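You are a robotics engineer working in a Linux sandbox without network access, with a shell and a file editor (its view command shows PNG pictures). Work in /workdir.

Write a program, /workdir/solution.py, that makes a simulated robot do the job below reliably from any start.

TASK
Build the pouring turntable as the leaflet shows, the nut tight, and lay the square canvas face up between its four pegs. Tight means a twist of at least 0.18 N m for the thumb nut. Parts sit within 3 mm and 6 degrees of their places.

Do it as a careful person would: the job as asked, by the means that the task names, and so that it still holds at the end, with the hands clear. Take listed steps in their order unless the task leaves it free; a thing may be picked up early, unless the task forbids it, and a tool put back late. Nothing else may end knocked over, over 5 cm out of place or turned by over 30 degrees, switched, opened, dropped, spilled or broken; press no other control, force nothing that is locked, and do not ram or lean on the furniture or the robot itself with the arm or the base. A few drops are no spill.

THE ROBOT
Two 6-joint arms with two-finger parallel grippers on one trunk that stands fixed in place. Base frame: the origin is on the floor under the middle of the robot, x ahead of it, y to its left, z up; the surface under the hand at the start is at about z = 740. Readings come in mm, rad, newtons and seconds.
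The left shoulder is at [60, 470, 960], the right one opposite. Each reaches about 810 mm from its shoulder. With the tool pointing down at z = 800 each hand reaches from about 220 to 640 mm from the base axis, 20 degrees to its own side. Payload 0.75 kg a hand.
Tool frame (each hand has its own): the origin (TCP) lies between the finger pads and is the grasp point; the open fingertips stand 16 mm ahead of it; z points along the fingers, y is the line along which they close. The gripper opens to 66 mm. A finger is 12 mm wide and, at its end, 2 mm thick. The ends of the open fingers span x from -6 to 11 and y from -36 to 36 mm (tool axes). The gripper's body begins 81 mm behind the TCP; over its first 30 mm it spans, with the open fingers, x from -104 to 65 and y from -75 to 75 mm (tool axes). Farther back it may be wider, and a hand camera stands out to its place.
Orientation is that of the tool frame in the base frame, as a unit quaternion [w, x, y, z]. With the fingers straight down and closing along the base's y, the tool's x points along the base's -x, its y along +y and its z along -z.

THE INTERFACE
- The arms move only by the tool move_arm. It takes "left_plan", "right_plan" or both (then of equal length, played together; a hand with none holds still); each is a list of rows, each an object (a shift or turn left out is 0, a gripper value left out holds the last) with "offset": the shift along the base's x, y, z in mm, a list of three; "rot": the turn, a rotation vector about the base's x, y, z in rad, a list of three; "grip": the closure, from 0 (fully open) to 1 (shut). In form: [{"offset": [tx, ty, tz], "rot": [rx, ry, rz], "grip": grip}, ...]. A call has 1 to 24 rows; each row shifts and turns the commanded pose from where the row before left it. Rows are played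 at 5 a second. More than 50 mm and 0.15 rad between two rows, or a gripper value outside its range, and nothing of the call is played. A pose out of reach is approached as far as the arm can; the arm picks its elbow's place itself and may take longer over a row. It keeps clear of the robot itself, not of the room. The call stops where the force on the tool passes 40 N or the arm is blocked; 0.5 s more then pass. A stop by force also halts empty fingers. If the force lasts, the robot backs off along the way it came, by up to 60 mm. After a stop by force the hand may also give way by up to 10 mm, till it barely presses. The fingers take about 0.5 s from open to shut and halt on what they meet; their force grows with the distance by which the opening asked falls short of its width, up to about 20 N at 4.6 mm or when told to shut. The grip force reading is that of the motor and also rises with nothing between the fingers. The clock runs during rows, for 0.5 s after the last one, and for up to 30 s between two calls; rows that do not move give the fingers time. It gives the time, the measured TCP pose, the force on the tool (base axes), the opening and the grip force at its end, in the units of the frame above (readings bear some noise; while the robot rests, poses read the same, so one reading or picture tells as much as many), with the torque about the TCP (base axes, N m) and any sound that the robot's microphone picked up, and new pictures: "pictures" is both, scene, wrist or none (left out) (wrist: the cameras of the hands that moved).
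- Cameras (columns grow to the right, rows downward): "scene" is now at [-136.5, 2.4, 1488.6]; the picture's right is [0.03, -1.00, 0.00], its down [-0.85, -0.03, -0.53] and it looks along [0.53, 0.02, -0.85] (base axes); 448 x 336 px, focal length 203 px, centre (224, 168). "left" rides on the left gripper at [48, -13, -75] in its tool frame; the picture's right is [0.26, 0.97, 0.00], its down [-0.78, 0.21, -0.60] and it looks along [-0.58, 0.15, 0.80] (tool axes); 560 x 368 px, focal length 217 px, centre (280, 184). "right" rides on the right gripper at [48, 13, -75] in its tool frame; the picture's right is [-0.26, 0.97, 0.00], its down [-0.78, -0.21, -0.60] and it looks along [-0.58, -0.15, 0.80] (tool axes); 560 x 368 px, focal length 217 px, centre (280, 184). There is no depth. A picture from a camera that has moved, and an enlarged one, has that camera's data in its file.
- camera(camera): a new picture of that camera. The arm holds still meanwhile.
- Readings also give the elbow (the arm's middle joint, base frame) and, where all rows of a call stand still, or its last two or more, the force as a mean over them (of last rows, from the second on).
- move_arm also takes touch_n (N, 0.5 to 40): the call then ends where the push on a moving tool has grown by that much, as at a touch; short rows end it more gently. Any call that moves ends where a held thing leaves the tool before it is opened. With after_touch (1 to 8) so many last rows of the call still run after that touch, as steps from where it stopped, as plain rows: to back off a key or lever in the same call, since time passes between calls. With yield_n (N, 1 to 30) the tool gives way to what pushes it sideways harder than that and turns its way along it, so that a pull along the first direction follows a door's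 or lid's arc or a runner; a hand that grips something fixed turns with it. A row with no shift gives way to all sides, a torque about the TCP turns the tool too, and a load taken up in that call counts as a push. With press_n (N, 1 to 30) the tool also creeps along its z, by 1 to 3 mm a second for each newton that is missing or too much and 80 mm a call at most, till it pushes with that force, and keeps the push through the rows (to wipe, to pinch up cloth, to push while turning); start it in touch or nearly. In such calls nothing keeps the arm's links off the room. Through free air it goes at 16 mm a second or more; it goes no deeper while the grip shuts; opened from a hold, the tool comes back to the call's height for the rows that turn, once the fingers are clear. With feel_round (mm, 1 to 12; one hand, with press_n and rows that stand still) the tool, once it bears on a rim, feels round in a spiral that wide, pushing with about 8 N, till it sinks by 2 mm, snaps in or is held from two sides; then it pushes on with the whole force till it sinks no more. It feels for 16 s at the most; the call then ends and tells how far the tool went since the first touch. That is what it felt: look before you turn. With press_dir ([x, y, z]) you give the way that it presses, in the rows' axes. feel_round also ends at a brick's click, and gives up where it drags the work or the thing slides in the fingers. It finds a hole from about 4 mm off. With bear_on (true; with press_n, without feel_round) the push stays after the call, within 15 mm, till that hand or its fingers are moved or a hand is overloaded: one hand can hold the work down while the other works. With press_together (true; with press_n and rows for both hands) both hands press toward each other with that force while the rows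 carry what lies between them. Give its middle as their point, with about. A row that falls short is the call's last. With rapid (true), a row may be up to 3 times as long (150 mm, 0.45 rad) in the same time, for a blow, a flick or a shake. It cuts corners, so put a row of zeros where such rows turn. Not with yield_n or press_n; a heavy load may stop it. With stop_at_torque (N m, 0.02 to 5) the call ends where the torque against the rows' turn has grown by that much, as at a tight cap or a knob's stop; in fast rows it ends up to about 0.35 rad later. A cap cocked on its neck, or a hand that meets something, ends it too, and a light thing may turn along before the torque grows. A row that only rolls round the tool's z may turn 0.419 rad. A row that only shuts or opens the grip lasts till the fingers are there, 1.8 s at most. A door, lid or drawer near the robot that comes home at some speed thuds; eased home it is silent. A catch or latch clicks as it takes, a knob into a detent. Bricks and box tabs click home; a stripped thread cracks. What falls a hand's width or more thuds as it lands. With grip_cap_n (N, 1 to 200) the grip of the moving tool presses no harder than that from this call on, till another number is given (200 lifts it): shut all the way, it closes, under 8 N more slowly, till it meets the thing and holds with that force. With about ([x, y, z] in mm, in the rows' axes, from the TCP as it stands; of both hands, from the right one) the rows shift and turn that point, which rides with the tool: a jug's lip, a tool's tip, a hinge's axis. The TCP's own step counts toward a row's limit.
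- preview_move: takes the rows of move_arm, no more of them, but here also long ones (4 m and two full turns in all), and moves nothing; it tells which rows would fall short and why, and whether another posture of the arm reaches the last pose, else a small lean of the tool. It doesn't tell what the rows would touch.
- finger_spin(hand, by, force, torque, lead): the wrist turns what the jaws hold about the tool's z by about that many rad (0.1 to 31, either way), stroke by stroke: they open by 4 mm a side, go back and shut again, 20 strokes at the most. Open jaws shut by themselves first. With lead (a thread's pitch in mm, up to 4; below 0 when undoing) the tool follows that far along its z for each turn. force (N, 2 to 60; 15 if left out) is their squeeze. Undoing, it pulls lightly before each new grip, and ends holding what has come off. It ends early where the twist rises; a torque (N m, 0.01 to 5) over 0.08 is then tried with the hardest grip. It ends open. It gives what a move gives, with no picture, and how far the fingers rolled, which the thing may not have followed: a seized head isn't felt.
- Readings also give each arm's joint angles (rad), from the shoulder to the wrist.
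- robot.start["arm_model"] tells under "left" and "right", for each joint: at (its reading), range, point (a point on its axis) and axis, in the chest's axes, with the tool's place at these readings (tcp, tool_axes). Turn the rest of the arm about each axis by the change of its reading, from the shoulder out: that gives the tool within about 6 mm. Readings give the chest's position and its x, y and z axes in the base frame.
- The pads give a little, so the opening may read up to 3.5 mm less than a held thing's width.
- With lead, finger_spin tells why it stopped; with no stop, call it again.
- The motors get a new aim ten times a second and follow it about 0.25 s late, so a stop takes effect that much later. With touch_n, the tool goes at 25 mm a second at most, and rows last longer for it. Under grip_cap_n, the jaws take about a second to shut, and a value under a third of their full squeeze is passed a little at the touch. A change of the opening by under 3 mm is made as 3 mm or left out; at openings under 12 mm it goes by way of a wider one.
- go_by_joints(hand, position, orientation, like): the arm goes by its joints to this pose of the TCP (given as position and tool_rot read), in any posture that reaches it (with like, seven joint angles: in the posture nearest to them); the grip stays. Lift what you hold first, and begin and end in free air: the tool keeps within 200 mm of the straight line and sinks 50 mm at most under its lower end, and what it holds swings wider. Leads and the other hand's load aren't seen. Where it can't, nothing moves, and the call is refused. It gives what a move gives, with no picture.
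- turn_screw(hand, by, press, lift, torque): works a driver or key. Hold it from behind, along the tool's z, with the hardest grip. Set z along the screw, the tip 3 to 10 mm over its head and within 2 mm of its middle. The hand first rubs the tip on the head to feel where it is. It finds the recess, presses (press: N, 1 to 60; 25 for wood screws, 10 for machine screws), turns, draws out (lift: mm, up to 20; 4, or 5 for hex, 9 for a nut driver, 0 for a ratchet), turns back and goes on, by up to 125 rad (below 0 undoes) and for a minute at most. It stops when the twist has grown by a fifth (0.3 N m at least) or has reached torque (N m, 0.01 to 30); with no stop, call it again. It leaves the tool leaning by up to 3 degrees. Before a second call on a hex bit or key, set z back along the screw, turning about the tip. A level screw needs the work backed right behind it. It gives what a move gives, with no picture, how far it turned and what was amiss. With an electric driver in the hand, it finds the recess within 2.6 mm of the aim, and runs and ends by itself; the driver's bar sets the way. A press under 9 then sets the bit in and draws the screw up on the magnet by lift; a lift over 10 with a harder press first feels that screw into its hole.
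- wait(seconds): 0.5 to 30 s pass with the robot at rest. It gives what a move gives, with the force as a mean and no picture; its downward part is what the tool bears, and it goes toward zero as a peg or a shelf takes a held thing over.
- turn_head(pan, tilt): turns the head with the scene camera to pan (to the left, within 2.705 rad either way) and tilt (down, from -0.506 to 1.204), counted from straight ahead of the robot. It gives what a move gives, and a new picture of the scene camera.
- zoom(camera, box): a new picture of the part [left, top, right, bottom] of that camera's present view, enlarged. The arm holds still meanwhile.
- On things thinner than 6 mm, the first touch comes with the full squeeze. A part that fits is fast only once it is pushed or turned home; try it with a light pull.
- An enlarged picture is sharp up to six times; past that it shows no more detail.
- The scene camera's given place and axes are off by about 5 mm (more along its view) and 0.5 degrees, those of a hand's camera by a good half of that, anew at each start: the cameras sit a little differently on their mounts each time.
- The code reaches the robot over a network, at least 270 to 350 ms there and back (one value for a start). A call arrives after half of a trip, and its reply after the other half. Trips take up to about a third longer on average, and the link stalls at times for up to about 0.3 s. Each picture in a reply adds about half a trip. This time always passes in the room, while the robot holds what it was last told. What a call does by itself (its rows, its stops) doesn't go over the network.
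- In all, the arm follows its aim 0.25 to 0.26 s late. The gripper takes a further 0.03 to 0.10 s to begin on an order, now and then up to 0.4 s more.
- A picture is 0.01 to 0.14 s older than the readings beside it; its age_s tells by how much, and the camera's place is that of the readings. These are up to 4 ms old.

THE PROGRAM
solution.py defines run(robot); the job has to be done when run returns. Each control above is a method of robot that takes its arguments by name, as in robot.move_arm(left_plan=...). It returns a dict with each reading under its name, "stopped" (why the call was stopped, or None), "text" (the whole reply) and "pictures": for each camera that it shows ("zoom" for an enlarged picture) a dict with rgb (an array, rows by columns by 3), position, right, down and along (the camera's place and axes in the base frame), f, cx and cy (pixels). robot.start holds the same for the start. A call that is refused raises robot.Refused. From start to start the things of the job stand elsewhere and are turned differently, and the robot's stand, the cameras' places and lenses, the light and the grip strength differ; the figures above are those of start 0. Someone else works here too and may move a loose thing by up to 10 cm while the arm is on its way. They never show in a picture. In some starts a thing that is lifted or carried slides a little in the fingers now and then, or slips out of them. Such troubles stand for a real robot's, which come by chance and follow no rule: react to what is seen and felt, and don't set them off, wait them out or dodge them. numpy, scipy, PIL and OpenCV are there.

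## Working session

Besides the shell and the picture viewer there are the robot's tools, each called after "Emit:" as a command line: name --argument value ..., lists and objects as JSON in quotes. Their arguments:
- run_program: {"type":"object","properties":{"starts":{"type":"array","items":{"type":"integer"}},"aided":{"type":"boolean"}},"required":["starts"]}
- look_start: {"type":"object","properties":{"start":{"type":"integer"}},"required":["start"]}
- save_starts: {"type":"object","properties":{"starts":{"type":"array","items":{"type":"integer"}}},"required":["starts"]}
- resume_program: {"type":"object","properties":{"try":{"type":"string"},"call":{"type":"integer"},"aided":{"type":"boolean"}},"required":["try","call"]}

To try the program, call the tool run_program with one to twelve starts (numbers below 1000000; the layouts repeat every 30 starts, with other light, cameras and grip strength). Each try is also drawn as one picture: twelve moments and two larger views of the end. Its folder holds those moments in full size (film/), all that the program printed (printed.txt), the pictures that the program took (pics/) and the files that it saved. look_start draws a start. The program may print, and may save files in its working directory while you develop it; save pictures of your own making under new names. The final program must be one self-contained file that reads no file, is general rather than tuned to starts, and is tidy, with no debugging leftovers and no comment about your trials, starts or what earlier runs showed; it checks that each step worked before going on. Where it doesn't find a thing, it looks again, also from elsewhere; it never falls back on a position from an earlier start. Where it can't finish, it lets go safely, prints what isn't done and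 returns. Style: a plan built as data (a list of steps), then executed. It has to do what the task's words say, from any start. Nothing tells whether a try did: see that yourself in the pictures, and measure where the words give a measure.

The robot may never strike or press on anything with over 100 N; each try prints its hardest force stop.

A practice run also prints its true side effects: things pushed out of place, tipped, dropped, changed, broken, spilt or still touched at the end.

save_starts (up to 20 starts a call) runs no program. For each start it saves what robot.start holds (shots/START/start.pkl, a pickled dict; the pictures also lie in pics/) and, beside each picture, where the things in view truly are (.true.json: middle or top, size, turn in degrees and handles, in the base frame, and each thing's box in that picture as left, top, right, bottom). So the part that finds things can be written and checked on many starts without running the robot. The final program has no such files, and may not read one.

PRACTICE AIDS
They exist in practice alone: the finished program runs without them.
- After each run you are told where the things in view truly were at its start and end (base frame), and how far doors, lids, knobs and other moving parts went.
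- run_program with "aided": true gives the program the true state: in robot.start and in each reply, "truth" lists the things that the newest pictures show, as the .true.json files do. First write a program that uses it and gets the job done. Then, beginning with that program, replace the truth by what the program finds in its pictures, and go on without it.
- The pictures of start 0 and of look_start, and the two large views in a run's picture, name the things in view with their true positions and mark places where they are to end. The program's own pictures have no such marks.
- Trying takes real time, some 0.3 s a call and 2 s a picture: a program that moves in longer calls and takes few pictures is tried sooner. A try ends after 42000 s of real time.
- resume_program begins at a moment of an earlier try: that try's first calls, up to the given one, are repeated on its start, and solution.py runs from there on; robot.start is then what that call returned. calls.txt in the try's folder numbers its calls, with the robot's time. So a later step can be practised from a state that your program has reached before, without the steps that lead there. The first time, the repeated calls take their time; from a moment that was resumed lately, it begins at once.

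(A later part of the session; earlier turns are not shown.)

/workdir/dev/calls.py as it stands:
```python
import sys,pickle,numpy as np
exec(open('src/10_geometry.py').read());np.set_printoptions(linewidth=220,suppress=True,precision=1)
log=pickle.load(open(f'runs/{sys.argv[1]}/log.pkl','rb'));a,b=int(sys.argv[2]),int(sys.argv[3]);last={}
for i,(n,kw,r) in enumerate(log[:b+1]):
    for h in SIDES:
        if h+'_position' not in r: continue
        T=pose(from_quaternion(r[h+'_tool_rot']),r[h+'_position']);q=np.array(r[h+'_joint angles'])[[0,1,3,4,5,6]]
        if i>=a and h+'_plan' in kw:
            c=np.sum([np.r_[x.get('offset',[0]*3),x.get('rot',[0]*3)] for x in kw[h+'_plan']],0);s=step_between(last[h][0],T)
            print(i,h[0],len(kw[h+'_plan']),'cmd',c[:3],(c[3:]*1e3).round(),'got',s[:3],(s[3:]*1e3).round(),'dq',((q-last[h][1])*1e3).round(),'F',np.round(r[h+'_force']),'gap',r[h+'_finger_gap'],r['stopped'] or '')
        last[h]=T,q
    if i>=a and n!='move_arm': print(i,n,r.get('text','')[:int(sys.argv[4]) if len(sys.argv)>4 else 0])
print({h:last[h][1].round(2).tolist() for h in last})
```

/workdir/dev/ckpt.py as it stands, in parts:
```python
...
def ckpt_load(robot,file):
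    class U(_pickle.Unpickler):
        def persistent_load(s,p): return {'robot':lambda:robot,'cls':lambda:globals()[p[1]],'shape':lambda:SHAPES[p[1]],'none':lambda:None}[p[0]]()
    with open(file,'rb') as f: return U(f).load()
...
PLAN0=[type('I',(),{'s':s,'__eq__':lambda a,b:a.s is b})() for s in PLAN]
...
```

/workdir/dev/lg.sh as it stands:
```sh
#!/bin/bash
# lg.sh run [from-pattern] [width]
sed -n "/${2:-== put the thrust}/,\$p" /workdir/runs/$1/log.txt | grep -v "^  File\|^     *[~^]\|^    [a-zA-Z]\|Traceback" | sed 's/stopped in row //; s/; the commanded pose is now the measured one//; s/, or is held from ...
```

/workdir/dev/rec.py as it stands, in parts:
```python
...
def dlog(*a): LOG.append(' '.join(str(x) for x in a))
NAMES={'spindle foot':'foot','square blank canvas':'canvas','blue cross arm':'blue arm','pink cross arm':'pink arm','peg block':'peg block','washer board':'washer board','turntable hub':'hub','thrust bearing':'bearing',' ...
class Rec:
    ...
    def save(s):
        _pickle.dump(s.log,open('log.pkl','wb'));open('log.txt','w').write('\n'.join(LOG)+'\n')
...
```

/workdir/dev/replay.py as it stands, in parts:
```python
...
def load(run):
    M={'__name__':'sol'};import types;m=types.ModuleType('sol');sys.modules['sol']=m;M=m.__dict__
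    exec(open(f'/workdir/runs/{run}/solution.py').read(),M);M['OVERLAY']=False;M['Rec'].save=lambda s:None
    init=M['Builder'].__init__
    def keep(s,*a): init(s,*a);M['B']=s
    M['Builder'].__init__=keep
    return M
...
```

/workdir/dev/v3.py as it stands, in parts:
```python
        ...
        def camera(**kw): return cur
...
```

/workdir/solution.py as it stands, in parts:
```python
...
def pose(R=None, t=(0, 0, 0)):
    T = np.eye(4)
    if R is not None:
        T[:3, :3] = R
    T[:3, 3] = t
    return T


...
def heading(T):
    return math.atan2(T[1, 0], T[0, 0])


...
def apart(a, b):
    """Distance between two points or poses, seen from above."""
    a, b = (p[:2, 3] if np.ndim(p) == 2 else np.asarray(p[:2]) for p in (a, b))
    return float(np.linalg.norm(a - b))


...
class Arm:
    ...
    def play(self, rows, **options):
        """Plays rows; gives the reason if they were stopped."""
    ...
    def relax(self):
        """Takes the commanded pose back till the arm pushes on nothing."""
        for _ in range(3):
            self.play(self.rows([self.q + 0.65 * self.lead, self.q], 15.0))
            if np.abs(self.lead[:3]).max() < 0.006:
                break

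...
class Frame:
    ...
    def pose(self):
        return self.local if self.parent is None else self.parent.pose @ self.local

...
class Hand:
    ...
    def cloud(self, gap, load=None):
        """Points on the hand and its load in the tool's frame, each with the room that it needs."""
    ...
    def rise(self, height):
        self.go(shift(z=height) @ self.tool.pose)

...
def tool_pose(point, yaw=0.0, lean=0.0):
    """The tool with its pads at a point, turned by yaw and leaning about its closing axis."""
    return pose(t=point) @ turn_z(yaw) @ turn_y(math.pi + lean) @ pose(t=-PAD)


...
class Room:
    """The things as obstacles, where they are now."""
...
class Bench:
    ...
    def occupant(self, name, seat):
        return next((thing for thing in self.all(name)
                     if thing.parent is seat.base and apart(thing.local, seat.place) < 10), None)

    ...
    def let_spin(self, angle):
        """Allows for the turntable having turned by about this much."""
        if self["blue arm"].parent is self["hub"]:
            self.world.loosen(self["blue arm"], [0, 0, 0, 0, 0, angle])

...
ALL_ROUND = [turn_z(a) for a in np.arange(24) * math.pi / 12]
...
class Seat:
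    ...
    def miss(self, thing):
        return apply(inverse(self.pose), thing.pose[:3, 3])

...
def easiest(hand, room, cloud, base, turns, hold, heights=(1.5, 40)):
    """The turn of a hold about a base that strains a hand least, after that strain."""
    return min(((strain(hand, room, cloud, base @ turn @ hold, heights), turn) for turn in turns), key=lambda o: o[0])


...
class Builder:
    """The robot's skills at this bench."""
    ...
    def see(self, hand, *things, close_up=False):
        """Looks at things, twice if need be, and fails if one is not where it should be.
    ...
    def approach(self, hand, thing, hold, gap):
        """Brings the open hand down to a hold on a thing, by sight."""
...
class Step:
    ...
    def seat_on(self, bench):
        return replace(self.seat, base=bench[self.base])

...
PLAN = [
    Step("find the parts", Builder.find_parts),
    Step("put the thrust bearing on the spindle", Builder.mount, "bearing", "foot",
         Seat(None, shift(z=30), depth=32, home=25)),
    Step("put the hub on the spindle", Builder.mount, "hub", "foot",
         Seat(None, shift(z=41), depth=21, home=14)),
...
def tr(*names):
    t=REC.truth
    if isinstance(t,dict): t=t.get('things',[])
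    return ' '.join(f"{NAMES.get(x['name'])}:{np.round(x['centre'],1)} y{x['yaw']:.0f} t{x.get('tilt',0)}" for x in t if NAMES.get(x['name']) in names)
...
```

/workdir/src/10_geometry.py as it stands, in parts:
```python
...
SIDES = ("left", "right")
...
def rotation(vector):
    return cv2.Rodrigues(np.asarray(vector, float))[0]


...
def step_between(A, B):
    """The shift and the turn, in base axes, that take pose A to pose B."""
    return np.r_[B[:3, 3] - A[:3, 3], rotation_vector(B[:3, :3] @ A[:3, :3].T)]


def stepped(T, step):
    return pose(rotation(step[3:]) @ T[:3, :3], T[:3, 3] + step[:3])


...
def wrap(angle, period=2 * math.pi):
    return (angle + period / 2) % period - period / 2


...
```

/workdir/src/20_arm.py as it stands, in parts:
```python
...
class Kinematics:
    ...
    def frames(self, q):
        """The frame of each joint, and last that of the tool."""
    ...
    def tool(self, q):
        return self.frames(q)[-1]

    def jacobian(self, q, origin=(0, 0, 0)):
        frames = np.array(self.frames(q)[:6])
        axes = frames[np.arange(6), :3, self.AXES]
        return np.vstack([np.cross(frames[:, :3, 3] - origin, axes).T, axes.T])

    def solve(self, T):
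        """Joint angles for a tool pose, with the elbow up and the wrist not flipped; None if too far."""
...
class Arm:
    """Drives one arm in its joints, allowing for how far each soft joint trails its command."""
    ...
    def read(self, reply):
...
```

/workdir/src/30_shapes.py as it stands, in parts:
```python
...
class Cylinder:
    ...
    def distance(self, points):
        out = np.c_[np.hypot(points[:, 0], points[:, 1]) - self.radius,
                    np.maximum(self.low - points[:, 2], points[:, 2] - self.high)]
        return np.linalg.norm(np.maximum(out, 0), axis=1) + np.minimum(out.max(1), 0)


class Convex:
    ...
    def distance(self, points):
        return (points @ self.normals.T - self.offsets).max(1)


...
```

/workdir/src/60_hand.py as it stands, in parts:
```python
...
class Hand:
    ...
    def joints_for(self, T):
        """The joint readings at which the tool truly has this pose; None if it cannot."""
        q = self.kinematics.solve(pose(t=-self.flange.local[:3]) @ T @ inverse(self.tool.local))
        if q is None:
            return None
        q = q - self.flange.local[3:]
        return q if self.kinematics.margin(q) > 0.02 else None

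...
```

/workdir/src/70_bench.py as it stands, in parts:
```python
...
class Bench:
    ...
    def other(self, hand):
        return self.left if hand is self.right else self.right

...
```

```bash
cd /workdir && cat > dev/main.py <<'E'
_run=run
RESUME=None;EXPERIMENT=None;UPTO=99
def run(robot):
    import traceback,glob
    global CALL0
    robot=Rec(robot);t0=_time.process_time()
    try:
        first=0
        if RESUME:
            file,=glob.glob('/workdir/runs/%s/state_%d_%s.pkl'%(RESUME+('*',))[:3]);first=int(file[:-4].split('_')[-1]);CALL0=RESUME[1]
            loaded=ckpt_load(robot,file);Builder.__init__=lambda s,r:s.__dict__.update(loaded.__dict__)
        PLAN[:]=PLAN[first:UPTO]
        EXPERIMENT(Builder(robot)) if EXPERIMENT else _run(robot)
    except Exception as e:
        dlog(traceback.format_exc());print('CRASH',repr(e))
    finally: print('cpu %.0f'%(_time.process_time()-t0));robot.save()
E
sed -i "s/%(RESUME+('\*',))\[:3\])/%(RESUME+('*',))[:3])/" dev/main.py
cat > dev/build.sh <<'E'
#!/bin/bash
# build.sh "extra python" [experiment file]
cd /workdir; cat src/*.py dev/rec.py dev/ckpt.py dev/main.py $2 > solution.py; echo "$1" >> solution.py; python3 -c "import solution" && python3 -m pyflakes solution.py 2>/dev/null | head
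E
cat > dev/e1.py <<'E'

def EXPERIMENT(B):
    b=B.bench
    for step in [s.s for s in PLAN0[8:12]]:
        seat=step.seat_on(b);thing=b.occupant('peg',seat)
        room, gap = Room(B.world), 16
        hold = tool_pose((0, 0, seat.depth + thing.shape.face[2] + 8))
        _, turn, hand = min((easiest(hand, room, hand.cloud(gap), seat.pose, ALL_ROUND, hold) + (hand,) for hand in b.hands), key=lambda plan: plan[0])
        B.approach(hand, seat.base, seat.place @ turn @ hold, gap)
        dlog('PEG',seat.pose[:3,3],hand.side,'turn',round(heading(turn),2))
        def note(tag):
            B.robot.camera(camera=hand.side);t=REC.truth;t=t.get('things',[]) if isinstance(t,dict) else t
            p=min((x for x in t if x['name']=='canvas peg'),key=lambda x:apart(x['centre'],seat.pose[:3,3]),default=None)
            dlog('  ',tag,'tool',seat.miss(hand.tool),'F',hand.arm.force,'peg',p and (p['centre'],p['tilt']),tr('hub','foot'))
        note('start')
        for f in (4,8,12,16,20,25):
            hand.arm.play([{}]*8,press_n=f,press_dir=[0,0,-1]);note(f)
        hand.arm.relax();hand.rise(35);note('up');b.let_spin(0.1)
        B.see(hand,seat.base)
E
dev/build.sh "RESUME=('034_start3',727)" dev/e1.py
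```

```text
(no output)
```

Emit:
resume_program --try "034_start3" --call 727 --aided true

```text
start 3: the program ran to its end; ended at 1375 s after 20 calls; force stops 0; side effects: none; picture: runs/035_start3/film.png
truly, at the start (base frame, mm): spindle foot middle [507.0, 0.0, 771.0], turned -178.0 degrees; thrust bearing middle [593.0, 180.0, 745.0], turned -141.0 degrees; turntable hub middle [275.0, 92.0, 765.0], turned -22.0 degrees; blue cross arm middle [312.0, -251.0, 747.0], turned 91.0 degrees; pink cross arm middle [253.0, -190.0, 747.0], turned -88.0 degrees; steel washer middle [561.0, -141.0, 757.0], turned -122.0 degrees; canvas peg middle [388.0, -108.0, 763.0], turned -90.0 degrees; canvas peg middle [388.0, -163.0, 763.0], turned -90.0 degrees; canvas peg middle [388.0, -218.0, 763.0], turned -90.0 degrees; canvas peg middle [508.0, -278.0, 759.0], turned 54.0 degrees; square blank canvas middle [419.0, 258.0, 788.0], turned -79.0 degrees; thumb nut middle [548.0, -204.0, 753.0], turned -61.0 degrees; canvas stand block middle [419.0, 258.0, 760.0], turned -79.0 degrees; peg block middle [388.0, -190.0, 748.0], turned -90.0 degrees; washer board middle [545.0, -167.0, 748.0], turned -122.0 degrees; leaflet middle [759.0, 111.0, 873.0], turned -87.0 degrees
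truly, at the end (base frame, mm): spindle foot middle [346.0, 10.0, 771.0], turned -176.0 degrees; turntable hub middle [345.0, 10.0, 806.0], turned 38.0 degrees; blue cross arm middle [344.0, 10.0, 816.0], turned -157.0 degrees; pink cross arm middle [344.0, 10.0, 816.0], turned 113.0 degrees; canvas peg middle [312.0, 85.0, 833.0], turned -113.0 degrees; canvas peg middle [418.0, 42.0, 835.0], turned -22.0 degrees; canvas peg middle [376.0, -64.0, 839.0], turned -8.0 degrees; canvas peg middle [270.0, -22.0, 838.0], turned 49.0 degrees; square blank canvas middle [419.0, 258.0, 788.0], turned -79.0 degrees; thumb nut middle [345.0, 10.0, 830.0], turned 149.0 degrees; canvas stand block middle [419.0, 258.0, 760.0], turned -79.0 degrees; peg block middle [387.0, -193.0, 748.0], turned -91.0 degrees; washer board middle [545.0, -167.0, 748.0], turned -122.0 degrees; leaflet middle [759.0, 111.0, 873.0], turned -87.0 degrees
CRASH NameError("name 'tr' is not defined")
cpu 1
```

```bash
cd /workdir && cat >> dev/rec.py <<'E'
def tr(*names):
    t=REC.truth
    if isinstance(t,dict): t=t.get('things',[])
    return ' '.join(f"{NAMES.get(x['name'])}:{[round(c) for c in x['centre']]} y{x['yaw']:.0f} t{x.get('tilt',0)}" for x in t if NAMES.get(x['name']) in names)
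E
dev/build.sh "RESUME=('034_start3',727)" dev/e1.py
```

```text
(no output)
```

Emit:
resume_program --try "034_start3" --call 727 --aided true

```text
start 3: the program ran to its end; ended at 1508 s after 127 calls; force stops 0; side effects: none; picture: runs/036_start3/film.png
truly, at the start (base frame, mm): spindle foot middle [507.0, 0.0, 771.0], turned -178.0 degrees; thrust bearing middle [593.0, 180.0, 745.0], turned -141.0 degrees; turntable hub middle [275.0, 92.0, 765.0], turned -22.0 degrees; blue cross arm middle [312.0, -251.0, 747.0], turned 91.0 degrees; pink cross arm middle [253.0, -190.0, 747.0], turned -88.0 degrees; steel washer middle [561.0, -141.0, 757.0], turned -122.0 degrees; canvas peg middle [388.0, -108.0, 763.0], turned -90.0 degrees; canvas peg middle [388.0, -163.0, 763.0], turned -90.0 degrees; canvas peg middle [388.0, -218.0, 763.0], turned -90.0 degrees; canvas peg middle [508.0, -278.0, 759.0], turned 54.0 degrees; square blank canvas middle [419.0, 258.0, 788.0], turned -79.0 degrees; thumb nut middle [548.0, -204.0, 753.0], turned -61.0 degrees; canvas stand block middle [419.0, 258.0, 760.0], turned -79.0 degrees; peg block middle [388.0, -190.0, 748.0], turned -90.0 degrees; washer board middle [545.0, -167.0, 748.0], turned -122.0 degrees; leaflet middle [759.0, 111.0, 873.0], turned -87.0 degrees
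truly, at the end (base frame, mm): spindle foot middle [346.0, 9.0, 771.0], turned -176.0 degrees; turntable hub middle [346.0, 9.0, 806.0], turned 50.0 degrees; blue cross arm middle [345.0, 9.0, 816.0], turned -145.0 degrees; pink cross arm middle [345.0, 9.0, 816.0], turned 126.0 degrees; canvas peg middle [298.0, 75.0, 831.0], turned -100.0 degrees; canvas peg middle [412.0, 56.0, 830.0], turned -6.0 degrees; canvas peg middle [392.0, -57.0, 831.0], turned -7.0 degrees; canvas peg middle [278.0, -38.0, 830.0], turned 51.0 degrees; square blank canvas middle [419.0, 258.0, 788.0], turned -79.0 degrees; thumb nut middle [346.0, 9.0, 830.0], turned 162.0 degrees; peg block middle [387.0, -193.0, 748.0], turned -91.0 degrees; washer board middle [545.0, -167.0, 748.0], turned -122.0 degrees; canvas stand block middle [419.0, 258.0, 760.0], turned -79.0 degrees; leaflet middle [759.0, 111.0, 873.0], turned -87.0 degrees
cpu 3
```

```bash
cd /workdir; grep -v "^#" runs/036_start3/log.txt | cut -c1-200
```

```text
PEG [412.73  46.71 811.24] left turn -0.26
   start tool [ 1.97 -1.   55.41] F [ 3.3 -2.4 -0.2] peg ([418.0, 42.0, 835.0], 4) foot:[346, 10, 771] y-176 t0 hub:[345, 10, 806] y38 t0
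   4 tool [ 0.21  1.71 43.75] F [ 1.3 -0.2  4.4] peg ([420.0, 41.0, 833.0], 3) foot:[346, 10, 771] y-176 t0 hub:[346, 10, 807] y38 t1
   8 tool [-2.19  3.67 38.6 ] F [ 2.9 -2.5  8.8] peg ([422.0, 40.0, 829.0], 2) foot:[346, 10, 771] y-176 t0 hub:[347, 10, 807] y36 t4
   12 tool [-3.01  5.24 34.56] F [ 1.9 -2.8 11.8] peg ([424.0, 39.0, 824.0], 4) foot:[346, 10, 771] y-176 t0 hub:[347, 10, 807] y36 t5
   16 tool [-4.    7.21 33.02] F [ 2.9 -1.8 16.7] peg ([425.0, 37.0, 823.0], 6) foot:[346, 10, 771] y-176 t0 hub:[347, 10, 807] y34 t5
   20 tool [-4.33  9.81 32.58] F [ 2.5 -3.3 21.2] peg ([426.0, 35.0, 822.0], 7) foot:[346, 10, 771] y-176 t0 hub:[347, 10, 808] y32 t6
   25 tool [-4.89 13.96 31.52] F [ 3.  -4.  26.3] peg ([428.0, 30.0, 821.0], 7) foot:[346, 10, 771] y-176 t0 hub:[347, 10, 808] y30 t6
   up tool [-3.86 17.12 71.28] F [ 1.6 -2.8 -3.5] peg ([424.0, 28.0, 830.0], 0) foot:[346, 10, 771] y-176 t0 hub:[345, 9, 806] y28 t0
PEG [257.02  -3.83 811.27] left turn 1.83
   start tool [-0.55  1.51 56.56] F [ 0.6 -0.8  1.4] peg ([265.0, -8.0, 838.0], 2) foot:[346, 10, 771] y-176 t0 hub:[345, 9, 806] y28 t0
   4 tool [ 1.23  2.82 43.27] F [ 1.6 -3.1  6.4] peg ([264.0, -10.0, 833.0], 1) foot:[346, 10, 771] y-176 t0 hub:[345, 9, 807] y29 t3
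   8 tool [ 1.72  4.9  40.11] F [-1.  -0.7  8.7] peg ([264.0, -12.0, 830.0], 1) foot:[346, 10, 771] y-176 t0 hub:[344, 9, 807] y31 t4
   12 tool [ 1.56  6.71 35.24] F [-0.6  1.  12.7] peg ([264.0, -15.0, 825.0], 2) foot:[346, 10, 771] y-176 t0 hub:[344, 9, 807] y33 t5
   16 tool [ 1.78  9.46 34.16] F [ 1.9 -4.9 17.2] peg ([265.0, -17.0, 824.0], 3) foot:[346, 10, 771] y-176 t0 hub:[344, 9, 807] y35 t5
   20 tool [ 2.14 11.89 33.48] F [-0.1 -2.7 21.6] peg ([266.0, -20.0, 823.0], 4) foot:[346, 10, 771] y-176 t0 hub:[344, 9, 807] y37 t6
   25 tool [ 2.74 15.65 32.57] F [ 0.2 -2.5 26.6] peg ([266.0, -24.0, 822.0], 7) foot:[346, 10, 771] y-176 t0 hub:[344, 9, 808] y39 t6
   up tool [-0.26 17.05 70.41] F [ 0.1 -0.6 -4.1] peg ([269.0, -23.0, 830.0], 0) foot:[346, 10, 771] y-176 t0 hub:[345, 9, 806] y39 t0
PEG [302.67  88.89 812.52] left turn 0.26
   start tool [ 1.66  0.63 56.53] F [ 0.9 -1.8  3.2] peg ([311.0, 83.0, 833.0], 3) foot:[346, 10, 771] y-176 t0 hub:[345, 9, 806] y39 t0
   4 tool [ 1.27  0.24 38.06] F [-0.2 -0.1  5.1] peg ([310.0, 85.0, 829.0], 0) foot:[346, 10, 771] y-176 t0 hub:[345, 10, 807] y39 t3
   8 tool [ 1.66  0.59 36.76] F [-1.1  2.   9.7] peg ([310.0, 85.0, 828.0], 2) foot:[346, 9, 771] y-176 t0 hub:[345, 11, 807] y40 t4
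   12 tool [ 1.15  0.39 35.95] F [ 0.4  3.6 13.7] peg ([310.0, 85.0, 827.0], 2) foot:[346, 9, 771] y-176 t0 hub:[345, 11, 807] y39 t4
   16 tool [ 1.01  0.77 34.54] F [-0.6  3.9 17.7] peg ([310.0, 86.0, 826.0], 1) foot:[346, 9, 771] y-176 t0 hub:[345, 11, 807] y39 t5
   20 tool [ 0.9   0.93 33.72] F [-2.8  6.1 21.3] peg ([310.0, 86.0, 825.0], 0) foot:[346, 9, 771] y-176 t0 hub:[345, 11, 807] y39 t5
   25 tool [ 0.9   1.37 33.  ] F [-5.6 11.1 25.8] peg ([310.0, 86.0, 824.0], 1) foot:[346, 9, 771] y-176 t0 hub:[345, 11, 807] y39 t5
   up tool [11.03  3.34 73.68] F [ 0.5 -0.9 -4.3] peg ([313.0, 83.0, 831.0], 4) foot:[346, 9, 771] y-176 t0 hub:[346, 9, 806] y38 t0
PEG [370.31 -60.89 810.4 ] right turn 2.09
   start tool [-1.2   2.13 52.55] F [-0.4  0.7  1.3] peg ([377.0, -65.0, 839.0], 3) foot:[346, 9, 771] y-176 t0 hub:[346, 9, 806] y39 t0
   4 tool [ 1.63  3.36 45.29] F [-3.  -3.6  5.2] peg ([380.0, -66.0, 834.0], 1) foot:[346, 9, 771] y-176 t0 hub:[346, 8, 807] y39 t4
   8 tool [ 2.37  5.14 39.91] F [-0.3 -0.6  9.1] peg ([382.0, -66.0, 829.0], 1) foot:[346, 9, 771] y-176 t0 hub:[346, 8, 807] y41 t4
   12 tool [ 2.29  8.12 37.93] F [ 2.7  0.7 13.9] peg ([384.0, -64.0, 827.0], 2) foot:[346, 9, 771] y-176 t0 hub:[346, 8, 807] y43 t5
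   16 tool [ 1.87 10.07 35.65] F [ 0.5 -0.1 17.6] peg ([387.0, -63.0, 824.0], 2) foot:[346, 9, 771] y-176 t0 hub:[346, 8, 807] y45 t5
   20 tool [ 2.33 12.38 35.16] F [ 0.  -1.7 20.9] peg ([389.0, -62.0, 824.0], 3) foot:[346, 9, 771] y-176 t0 hub:[346, 8, 807] y46 t5
   25 tool [ 2.31 16.54 34.59] F [ 0.  -3.  25.6] peg ([393.0, -60.0, 823.0], 4) foot:[346, 9, 771] y-176 t0 hub:[347, 8, 808] y49 t6
   up tool [-2.47 19.74 74.39] F [ 0.8  0.5 -4.5] peg ([392.0, -57.0, 831.0], 2) foot:[346, 9, 771] y-176 t0 hub:[346, 9, 806] y50 t0
```

```bash
cd /workdir && dev/lg.sh 034_start4 "== screw" 170 | sed -n '1,/== put a peg/p' | grep -v "^#" | sed 's/hub:.*blue/blue/' | awk 'NR<22 || (NR>34 && NR<60)' | cut -c1-165; python3 dev/calls.py 034_start4 330 346 | cut -c1-175
```

```text
== screw the thumb nut tight nut
move nut right 1.0 lean 0.0
   lower 2 | 2.0 e0.7 F2 | 2.2 e0.9 F10
   miss [-0.34 -0.45  1.37]
!! TROUBLE the turntable cannot be held still
== recover
  discover nut None 
  discover nut None 
  discover nut None 
  discover nut None 
  discover nut None 
  discover nut None 
  discover nut None 
  discover nut None 
  discover nut None 
  discover nut None 
  discover nut None 
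  discover nut None 
  discover nut None 
  discover nut None 
  discover nut None 
   nut [-0.07 -0.16  5.78] blue arm:[299.  44. 816.] y23 t0 nut:[298.  43. 835.] y-55 t0 tool [-2.72 -6.09 20.75]
   stroke 5.15 None T [ 0.15 -0.02  0.07] F [ 4.7 -8.4  4. ] gap 24.9 tool [ 5.47  1.71 24.03]
   nut [ 0.   -0.08  5.57] blue arm:[299.  44. 816.] y22 t0 nut:[299.  43. 835.] y2 t0 tool [-0.86 -2.96 20.74]
   stroke 5.14 None T [0.   0.14 0.16] F [ 4.7 -7.7  3.8] gap 24.6 tool [ 3.53  1.07 24.87]
   nut [-0.07 -0.49  3.85] blue arm:[299.  44. 816.] y23 t0 nut:[298.  43. 834.] y79 t0 tool [-1.5  -4.81 21.19]
   stroke 5.12 None T [0.12 0.17 0.19] F [ 1.7 -6.9  4.6] gap 26.1 tool [ 4.89  0.13 22.65]
   nut [-0.07 -0.39  3.55] blue arm:[299.  44. 816.] y23 t0 nut:[298.  43. 834.] y144 t0 tool [ 0.31 -4.95 22.3 ]
   stroke 5.13 None T [-0.09  0.07  0.13] F [  5.7 -11.9  -2.3] gap 24.4 tool [ 4.87  0.75 23.5 ]
   nut [-0.12 -0.24  3.72] blue arm:[299.  43. 816.] y22 t0 nut:[299.  43. 834.] y-144 t0 tool [-0.74 -1.85 15.4 ]
   stroke 5.14 None T [0.14 0.06 0.15] F [ 3.9 -7.4  4.4] gap 26.1 tool [ 3.29 -0.77 21.67]
   nut [-0.1  -0.42  2.82] blue arm:[299.  44. 816.] y23 t0 nut:[299.  43. 833.] y-81 t0 tool [-2.52 -4.99 16.4 ]
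   stroke 5.13 None T [-0.11  0.12  0.14] F [  5.1 -12.1  -3.7] gap 24.4 tool [ 4.05  0.33 22.56]
   nut [-0.2  -0.3   2.98] blue arm:[299.  43. 816.] y23 t0 nut:[298.  43. 833.] y-8 t0 tool [-0.11 -0.66 14.55]
   stroke 5.13 None T [ 0.06 -0.01  0.08] F [ 4.2 -8.8  4. ] gap 26.1 tool [ 4.68  1.01 20.79]
   nut [-0.02 -0.37  1.92] blue arm:[298.  44. 816.] y23 t0 nut:[298.  43. 832.] y57 t0 tool [-1.85 -3.07 16.11]
   stroke 5.17 None T [0.03 0.08 0.16] F [ 4.6 -7.8  4.8] gap 24.4 tool [ 4.06  0.16 21.05]
   nut [-0.05 -0.34  1.18] blue arm:[299.  44. 816.] y23 t0 nut:[298.  43. 831.] y126 t0 tool [-2.76 -5.78 18.11]
   stroke 5.13 None T [0.21 0.08 0.1 ] F [ 3.1 -6.6  5.1] gap 26.1 tool [ 3.9  -0.26 19.41]
   nut [ 0.03 -0.32  0.76] blue arm:[299.  44. 816.] y23 t0 nut:[298.  43. 831.] y-171 t0 tool [-0.81 -6.42 16.45]
   stroke 5.14 None T [-0.03  0.07  0.19] F [  5.  -10.8   0.6] gap 24.4 tool [ 4.7   1.44 20.6 ]
   nut [-0.01 -0.33  0.43] blue arm:[299.  44. 816.] y23 t0 nut:[298.  43. 830.] y-97 t0 tool [ 0.8   0.05 14.51]
!! TROUBLE the nut does not get tight
== recover
== screw the thumb nut tight nut
   in seat? nut 0.72
330 l 1 cmd [ 0.5  0.6 -0.7] [ 3. -2.  0.] got [1.6 0.6 0.4] [ 4. -7. -6.] dq [  0.   0.   0. -10.   2.   0.] F [ 3. -5. -3.] gap 41.5 
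331 l 1 cmd [-0.9  0.1 -0.9] [0. 4. 0.] got [-0.1  0.   0.1] [-0. -3.  1.] dq [0. 0. 0. 0. 0. 0.] F [ 4. -6. -2.] gap 41.5 
332 l 1 cmd [-0.8  0.1 -1. ] [0. 4. 0.] got [-1.4  1.   0.1] [5. 7. 2.] dq [0. 0. 0. 1. 7. 0.] F [ 1. -0. -2.] gap 41.5 
333 l 1 cmd [ 0.4 -0.8 -1.1] [-4. -2. -0.] got [ 0.2 -1.4  0.2] [-6. -3.  3.] dq [ 2.  0.  0.  0. -5.  2.] F [ 1. -1. -2.] gap 41.5 
334 l 1 cmd [ 0.2  0.4 -1.3] [ 2. -1.  0.] got [ 0.4 -1.   0. ] [-6. -3. -3.] dq [ 0.  0.  0.  0. -7.  0.] F [ 4. -4.  0.] gap 41.5 
335 l 1 cmd [-0.2  1.3 -1.3] [6. 1. 0.] got [-0.4  1.1 -0.5] [3. 3. 0.] dq [ 0. -2.  2.  2.  3.  0.] F [ 1. -1. -0.] gap 41.5 
336 l 2 cmd [0 0 0] [0. 0. 0.] got [ 0.1 -0.8 -0.1] [-3.  0.  1.] dq [ 0.  0.  2.  2. -3.  0.] F [ 3. -3. -0.] gap 25.5 
337 l 24 cmd [ 0.   0.  -0.7] [  173.   -32. -3354.] got [0.8 3.5 0.5] [-112.  -35. 2934.] dq [   -7.    19.   -35.     3.    57. -3355.] F [-4.  9.  1.] gap 24.9 
338 l 13 cmd [ 0.   0.  -0.4] [   94.   -17. -1817.] got [ 1.6 -3.7 -0.5] [   68.    21. -1818.] dq [    9.    -5.    11.   -22.   -33. -1803.] F [  6. -10.   1.] gap 24.9 
339 l 1 cmd [ 1.2 -1.   0.3] [-2. -1.  2.] got [-0.1  0.   0.1] [ 0.  0. -6.] dq [ 0.  0.  0.  0.  0. -3.] F [0. 2. 0.] gap 24.9 
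340 l 2 cmd [0 0 0] [0. 0. 0.] got [-0.2  0.7  0.1] [4. 1. 0.] dq [ 1.  0.  0.  0.  5. -2.] F [-2.  3. -0.] gap 41.8 
341 l 24 cmd [0. 0. 0.] [-190.  -60. 3269.] got [-5.9 -1.6  2.1] [  135.   126. -3028.] dq [   9.   28.  -58.    8.   82. 3255.] F [-4.  4.  1.] gap 41.8 
342 l 14 cmd [0. 0. 0.] [-111.  -35. 1907.] got [ 0.8  0.3 -7.7] [ -73.  -83. 1909.] dq [ -10.   -7.   40.   21.  -61. 1894.] F [ 3. -6. -2.] gap 41.8 
343 zoom 
344 l 1 cmd [4.3 4.7 4.8] [-29. -18.   0.] got [4.3 2.5 5.2] [-29. -16.  11.] dq [ -9. -30.  35.  -1. -38.   3.] F [  5. -10.  -2.] gap 41.8 
345 l 1 cmd [-0.9 -0.1 -1.7] [-0.  5.  0.] got [-0.1  0.6 -1.1] [-1. -1. -0.] dq [ 0. -2.  7.  0. -9.  0.] F [  5. -11.  -2.] gap 41.8 
346 l 1 cmd [-0.9 -0.6 -0.8] [-3.  4. -0.] got [-1.4 -0.3 -1. ] [-5.  6. -3.] dq [-2.  0.  3.  8. -5. -5.] F [  4. -11.  -2.] gap 41.8 
{'left': [1.08, 0.59, 1.42, -0.03, 1.11, 2.56], 'right': [0.64, 0.74, 1.62, 1.3, 1.1, 0.89]}
```

```bash
cd /workdir && cat > dev/t20.py <<'E'
import sys,pickle,numpy as np
exec(open('src/10_geometry.py').read());exec(open('src/20_arm.py').read());np.set_printoptions(linewidth=220,suppress=True,precision=1)
log=pickle.load(open(f'runs/{sys.argv[1]}/log.pkl','rb'));a,b=int(sys.argv[2]),int(sys.argv[3]);side=sys.argv[4];every=int(sys.argv[5])
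class R: start=log[0][2]
arm=Arm(R,side);K=arm.kinematics;C=K.tool(arm.q)
for i,(n,kw,r) in enumerate(log[:b+1]):
    if side+'_plan' in kw:
        arm.read(r)
        for x in kw[side+'_plan']: C=stepped(C,np.r_[x.get('offset',[0]*3),x.get('rot',[0]*3)])
        if r['stopped'] or 'press_n' in kw: C=K.tool(arm.q);print(i,'reset',(r['stopped'] or 'press')[:40]) if i>=a-60 else 0
        if i>=a and i%every==0:
            qc=K.solve(C);d=wrap(qc-arm.q)
            print(i,len(kw[side+'_plan']),'true lead',(d*1e3).round(),'est',(arm.lead*1e3).round(),'q5',round(arm.q[5],1))
E
python3 dev/t20.py 034_start4 1 330 left 30;python3 dev/t20.py 034_start4 334 350 left 1 | grep -v reset; python3 -c "
import pickle;l=pickle.load(open('/workdir/runs/034_start4/log.pkl','rb'));print(l[337][2]['text'][:900])"
```

```text
30 2 true lead [ -4.  27.  24. -29. -86.  33.] est [-1.  6.  6. -0. -1. -0.] q5 2.3
52 reset stopped in row 1 (left hand): it sank an
60 10 true lead [ 2.  7.  7.  5. -2. -2.] est [ 1.  8.  5.  1. -2.  1.] q5 0.2
85 reset stopped in row 1 (left hand): it sank an
90 5 true lead [  1. -20.  -5.   0.  -2.  -1.] est [  2. -15.  -8.   1.   1.  -1.] q5 -0.0
270 9 true lead [ 13. -23.  47. -31. -59.  34.] est [-1.  5. -9.  1.  2. -0.] q5 -2.1
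330 1 true lead [ -2. -49.  66.  -8. -76.  -6.] est [ -1. -13.  -0.   1.   1.  -0.] q5 -2.6
334 1 true lead [  0. -41.  69. -12. -80.  -1.] est [-4. -2.  4. -1. -1. -1.] q5 -2.6
335 1 true lead [ -0. -39.  68.  -8. -79.  -3.] est [-1. -2. -0. -1.  0. -1.] q5 -2.6
336 2 true lead [ -0. -39.  69.  -6. -76.  -2.] est [-3. -4.  2. -1. -1. -1.] q5 -2.6
337 24 true lead [-14.  -4.  10.  18. -10. -14.] est [-4.  9. -5.  1.  3.  2.] q5 0.8
338 13 true lead [-15. -39.  73.  24. -74. -22.] est [-2. -4.  9.  0. -1.  1.] q5 2.6
339 1 true lead [-13. -36.  67.  23. -74. -27.] est [-4.  2.  1.  0.  2.  1.] q5 2.6
340 2 true lead [-13. -36.  68.  23. -78. -28.] est [ 0.  2. -3.  0.  1.  0.] q5 2.6
341 24 true lead [ 13.  -5.  17. -18. -20.  -8.] est [ 5.  6. -3. -1. -1. -2.] q5 -0.7
342 14 true lead [  8. -50.  72.  -9. -84. -13.] est [ -0. -11.   1.  -1.   1.  -1.] q5 -2.6
344 1 true lead [  9. -55.  82.  -7. -90.  -1.] est [  1. -14.   4.   2.  -1.   1.] q5 -2.6
345 1 true lead [  9. -51.  76. -13. -84.   1.] est [  1. -14.   5.   1.  -1.   1.] q5 -2.6
346 1 true lead [  9. -49.  72. -10. -82.  -2.] est [  4. -12.   6.  -0.  -2.   1.] q5 -2.6
347 2 true lead [  9. -47.  68. -12. -78.  -2.] est [3. 0. 4. 1. 3. 0.] q5 -2.6
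348 24 true lead [-12.  -5.  15.  20.  -9. -18.] est [-1.  0. -2.  0.  1.  2.] q5 0.8
349 13 true lead [ -4. -45.  71.  25. -71. -23.] est [ -0. -14.   6.   1.  -1.   1.] q5 2.6
350 1 true lead [ -3. -35.  65.  24. -69. -27.] est [ 0. -8. -2.  0.  4.  1.] q5 2.6
clock: 583.2
left_position: [297.0, 38.5, 851.6]
left_tool_rot: [-0.004, 0.807, 0.59, 0.021]
left_force: [-3.6, 9.0, 0.7]
left_torque: [-0.16, -0.09, 0.11]
left_finger_gap: 24.9
left_grip_force: 20.5
left_joint angles: [1.084, 0.609, 0.0, 1.377, -0.044, 1.169, -0.777]
left_elbow: [163.1, 275.1, 1172.0]
right_position: [351.2, -43.3, 828.2]
right_tool_rot: [-0.426, 0.453, 0.737, 0.265]
right_force: [-0.7, -1.0, 0.6]
right_torque: [0.02, 0.02, 0.07]
right_finger_gap: 38.0
right_grip_force: 0.1
right_joint angles: [0.635, 0.744, 0.0, 1.618, 1.293, 1.096, 0.887]
right_elbow: [259.0, -323.9, 1141.1]
left joints allow a turn about the tool's z of: [2.269, -3.84]
chest position: [0.1, -0.1, 960.0]
chest axes: [[1.0, 0.0, -0.0001], [0.0, 1.0, 0.0], [0.0001, 0.0, 1.0]]
head pan, tilt: [0.0, 1.0]
```

```bash
cd /workdir && cat > dev/t21.py <<'E'
import sys,pickle,numpy as np
from scipy.optimize import least_squares
exec(open('src/10_geometry.py').read());exec(open('src/20_arm.py').read());np.set_printoptions(linewidth=220,suppress=True,precision=2)
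def basis(K,q):
    F=K.frames(q);out=[]
    for p,n in ((F[2][:3,3],2),(F[4][:3,3],3),(F[6][:3,3],6)):
        J=K.jacobian(q,p)[2].copy();J[n:]=0;out.append(Arm.GIVE*J/1000)
    return np.array(out).T
for run in sys.argv[1:]:
  log=pickle.load(open(f'runs/{run}/log.pkl','rb'))
  for side in SIDES:
    class R: start=log[0][2]
    arm=Arm(R,side);K=arm.kinematics;D=[]
    for i,(n,kw,r) in enumerate(log):
        if side+'_plan' in kw:
            q0,l0=arm.q,arm.lead;arm.read(r);C=np.eye(4);s=np.zeros(3);Rr=np.eye(3)
            for x in kw[side+'_plan']: s=s+x.get('offset',[0]*3);Rr=rotation(x.get('rot',[0]*3))@Rr
            if not r['stopped'] and 'press_n' not in kw and np.abs(arm.q-q0).max()>.3: D.append((q0+l0,basis(K,q0),arm.q+arm.lead,basis(K,arm.q),s,Rr))
    def res(m):
        o=[]
        for a,A,b,B,s,Rr in D:
            T=K.tool(a+A@m);e=step_between(pose(Rr@T[:3,:3],T[:3,3]+s),K.tool(b+B@m));o.append(e*[1,1,1,200,200,200])
        return np.ravel(o)
    f=least_squares(res,np.zeros(3),loss='soft_l1')
    print(run,side,len(D),'N:',f.x,'rms before %.2f after %.2f'%(res(np.zeros(3)).std(),res(f.x).std()),'common %.2f'%res(np.array([0,3.,1.5])).std())
E
python3 dev/t21.py 034_start3 034_start4 033_start4 $(ls runs | grep -E "^02[5-9]" | head -5)
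```

```text
034_start3 left 32 N: [2.54 3.6  1.43] rms before 3.52 after 1.47 common 1.71
034_start3 right 90 N: [1.31 1.81 3.28] rms before 4.70 after 2.46 common 2.60
034_start4 left 108 N: [1.36 3.32 1.72] rms before 3.69 after 1.83 common 1.93
034_start4 right 66 N: [1.29 3.09 2.07] rms before 3.57 after 1.65 common 1.79
033_start4 left 15 N: [2.28 1.7  3.05] rms before 2.63 after 1.32 common 1.41
033_start4 right 20 N: [2.09 2.1  3.21] rms before 3.81 after 2.22 common 2.43
025_start1 left 1 N: [ 3.56 14.13 -9.99] rms before 4.76 after 0.72 common 1.47
025_start1 right 2 N: [ 2.07 -6.12 11.43] rms before 3.43 after 0.75 common 1.60
026_start1 left 6 N: [2.58 2.69 1.86] rms before 2.62 after 1.00 common 1.13
026_start1 right 8 N: [0.02 0.14 3.96] rms before 2.62 after 1.11 common 1.23
026_start13 left 13 N: [4.65 3.28 1.18] rms before 4.10 after 2.82 common 2.94
026_start13 right 12 N: [0.37 3.56 1.73] rms before 3.10 after 1.27 common 1.36
027_start13 left 14 N: [6.58 1.62 2.32] rms before 4.14 after 2.80 common 2.99
027_start13 right 14 N: [-0.77  4.97  0.37] rms before 3.12 after 1.63 common 1.68
027_start4 left 5 N: [1.61 2.63 2.19] rms before 2.81 after 1.07 common 1.16
027_start4 right 5 N: [4.   2.63 1.12] rms before 2.14 after 1.18 common 1.23
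```

```bash
cd /workdir && grep -n "TROUBLE" -B2 runs/034_start4/log.txt | head -4 | cut -c1-150; cat > dev/t22.py <<'E'
exec(open('dev/replay.py').read())
M=load('034_start4');pb=M['plan_brace']
def spy(bench,hand):
    g=M;import itertools
    print('foot',bench['foot'].pose[:3,3],'blue',g['heading'](bench['blue arm'].pose),hand.side)
    room,cloud=g['Room'](bench.world),hand.cloud(54);over=g['inverse'](bench['foot'].pose);room2=g['Room'](bench.world,[bench.other(hand).gripper]);out=[]
    for name,turn,lean,yaw in itertools.product(("blue arm","pink arm"),g['HALF_TURNS'],(0.7,0.85,1.0,1.15),(0,.25,-.25)):
        T=bench[name].pose@turn@g['tool_pose']((88,0,6),yaw,lean)
        spare=min(s.distance(g['apply'](over@T,cloud[0])).min() for s in g['SHAPES']['spinning hand'].solids)
        c=[g['strain'](hand,r,cloud,X,h) for r in (room,room2) for X,h in ((T,(0,10)),(g['backed_off'](T),(0,25)))]
        if c[2]<99: print(name,round(turn[0,0]),lean,yaw,'spare',round(spare),np.round(c,1),hand.joints_for(T).round(1))
    raise Stop
M['plan_brace']=spy;play(M,'034_start4')
E
python3 dev/t22.py
```

```text
122-#247 pic48 right: pink arm 0.62/4.5, blue arm 0.68/4.4, *foot 0.60/0.8(-1.0,-1.7,0.2), *hub! 0.00/0.0(-0.9,-2.8,-0.4), *nut 0.69/1.6(-1.4,-4.2,1.0
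123-   miss [-0.34 -0.45  1.37]
124:!! TROUBLE the turntable cannot be held still
--
foot [298.04  40.28 740.22] blue -2.6556428737877584 left
blue arm -1 0.7 0 spare 4 [0.5 1.6 0.5 1.6] [-0.7  0.9  1.1 -0.6  1.5 -1. ]
blue arm -1 0.7 0.25 spare 4 [0.1 0.3 0.1 0.3] [-0.6  0.8  1.3 -0.7  1.3 -1.1]
blue arm -1 0.7 -0.25 spare 4 [ 1. inf  1. inf] [-0.7  1.   0.9 -0.5  1.7 -0.9]
blue arm -1 0.85 0 spare 18 [0.8 inf 0.8 inf] [-0.6  1.   1.1 -0.7  1.6 -0.9]
blue arm -1 0.85 0.25 spare 17 [1.1 inf 1.1 inf] [-0.6  0.8  1.3 -0.8  1.3 -1. ]
blue arm -1 0.85 -0.25 spare 15 [1.5 inf 1.5 inf] [-0.7  1.1  0.7 -0.6  1.8 -0.9]
blue arm -1 1.0 0 spare 31 [1.2 inf 1.2 inf] [-0.6  1.1  1.  -0.8  1.7 -0.9]
pink arm -1 0.7 -0.25 spare 4 [11.6  inf 11.6  inf] [-1.   0.2  2.4 -2.1  0.3 -0.7]
pink arm -1 0.85 -0.25 spare 15 [12. inf 12. inf] [-0.9  0.3  2.5 -2.4  0.5 -0.3]
cpu 29
```

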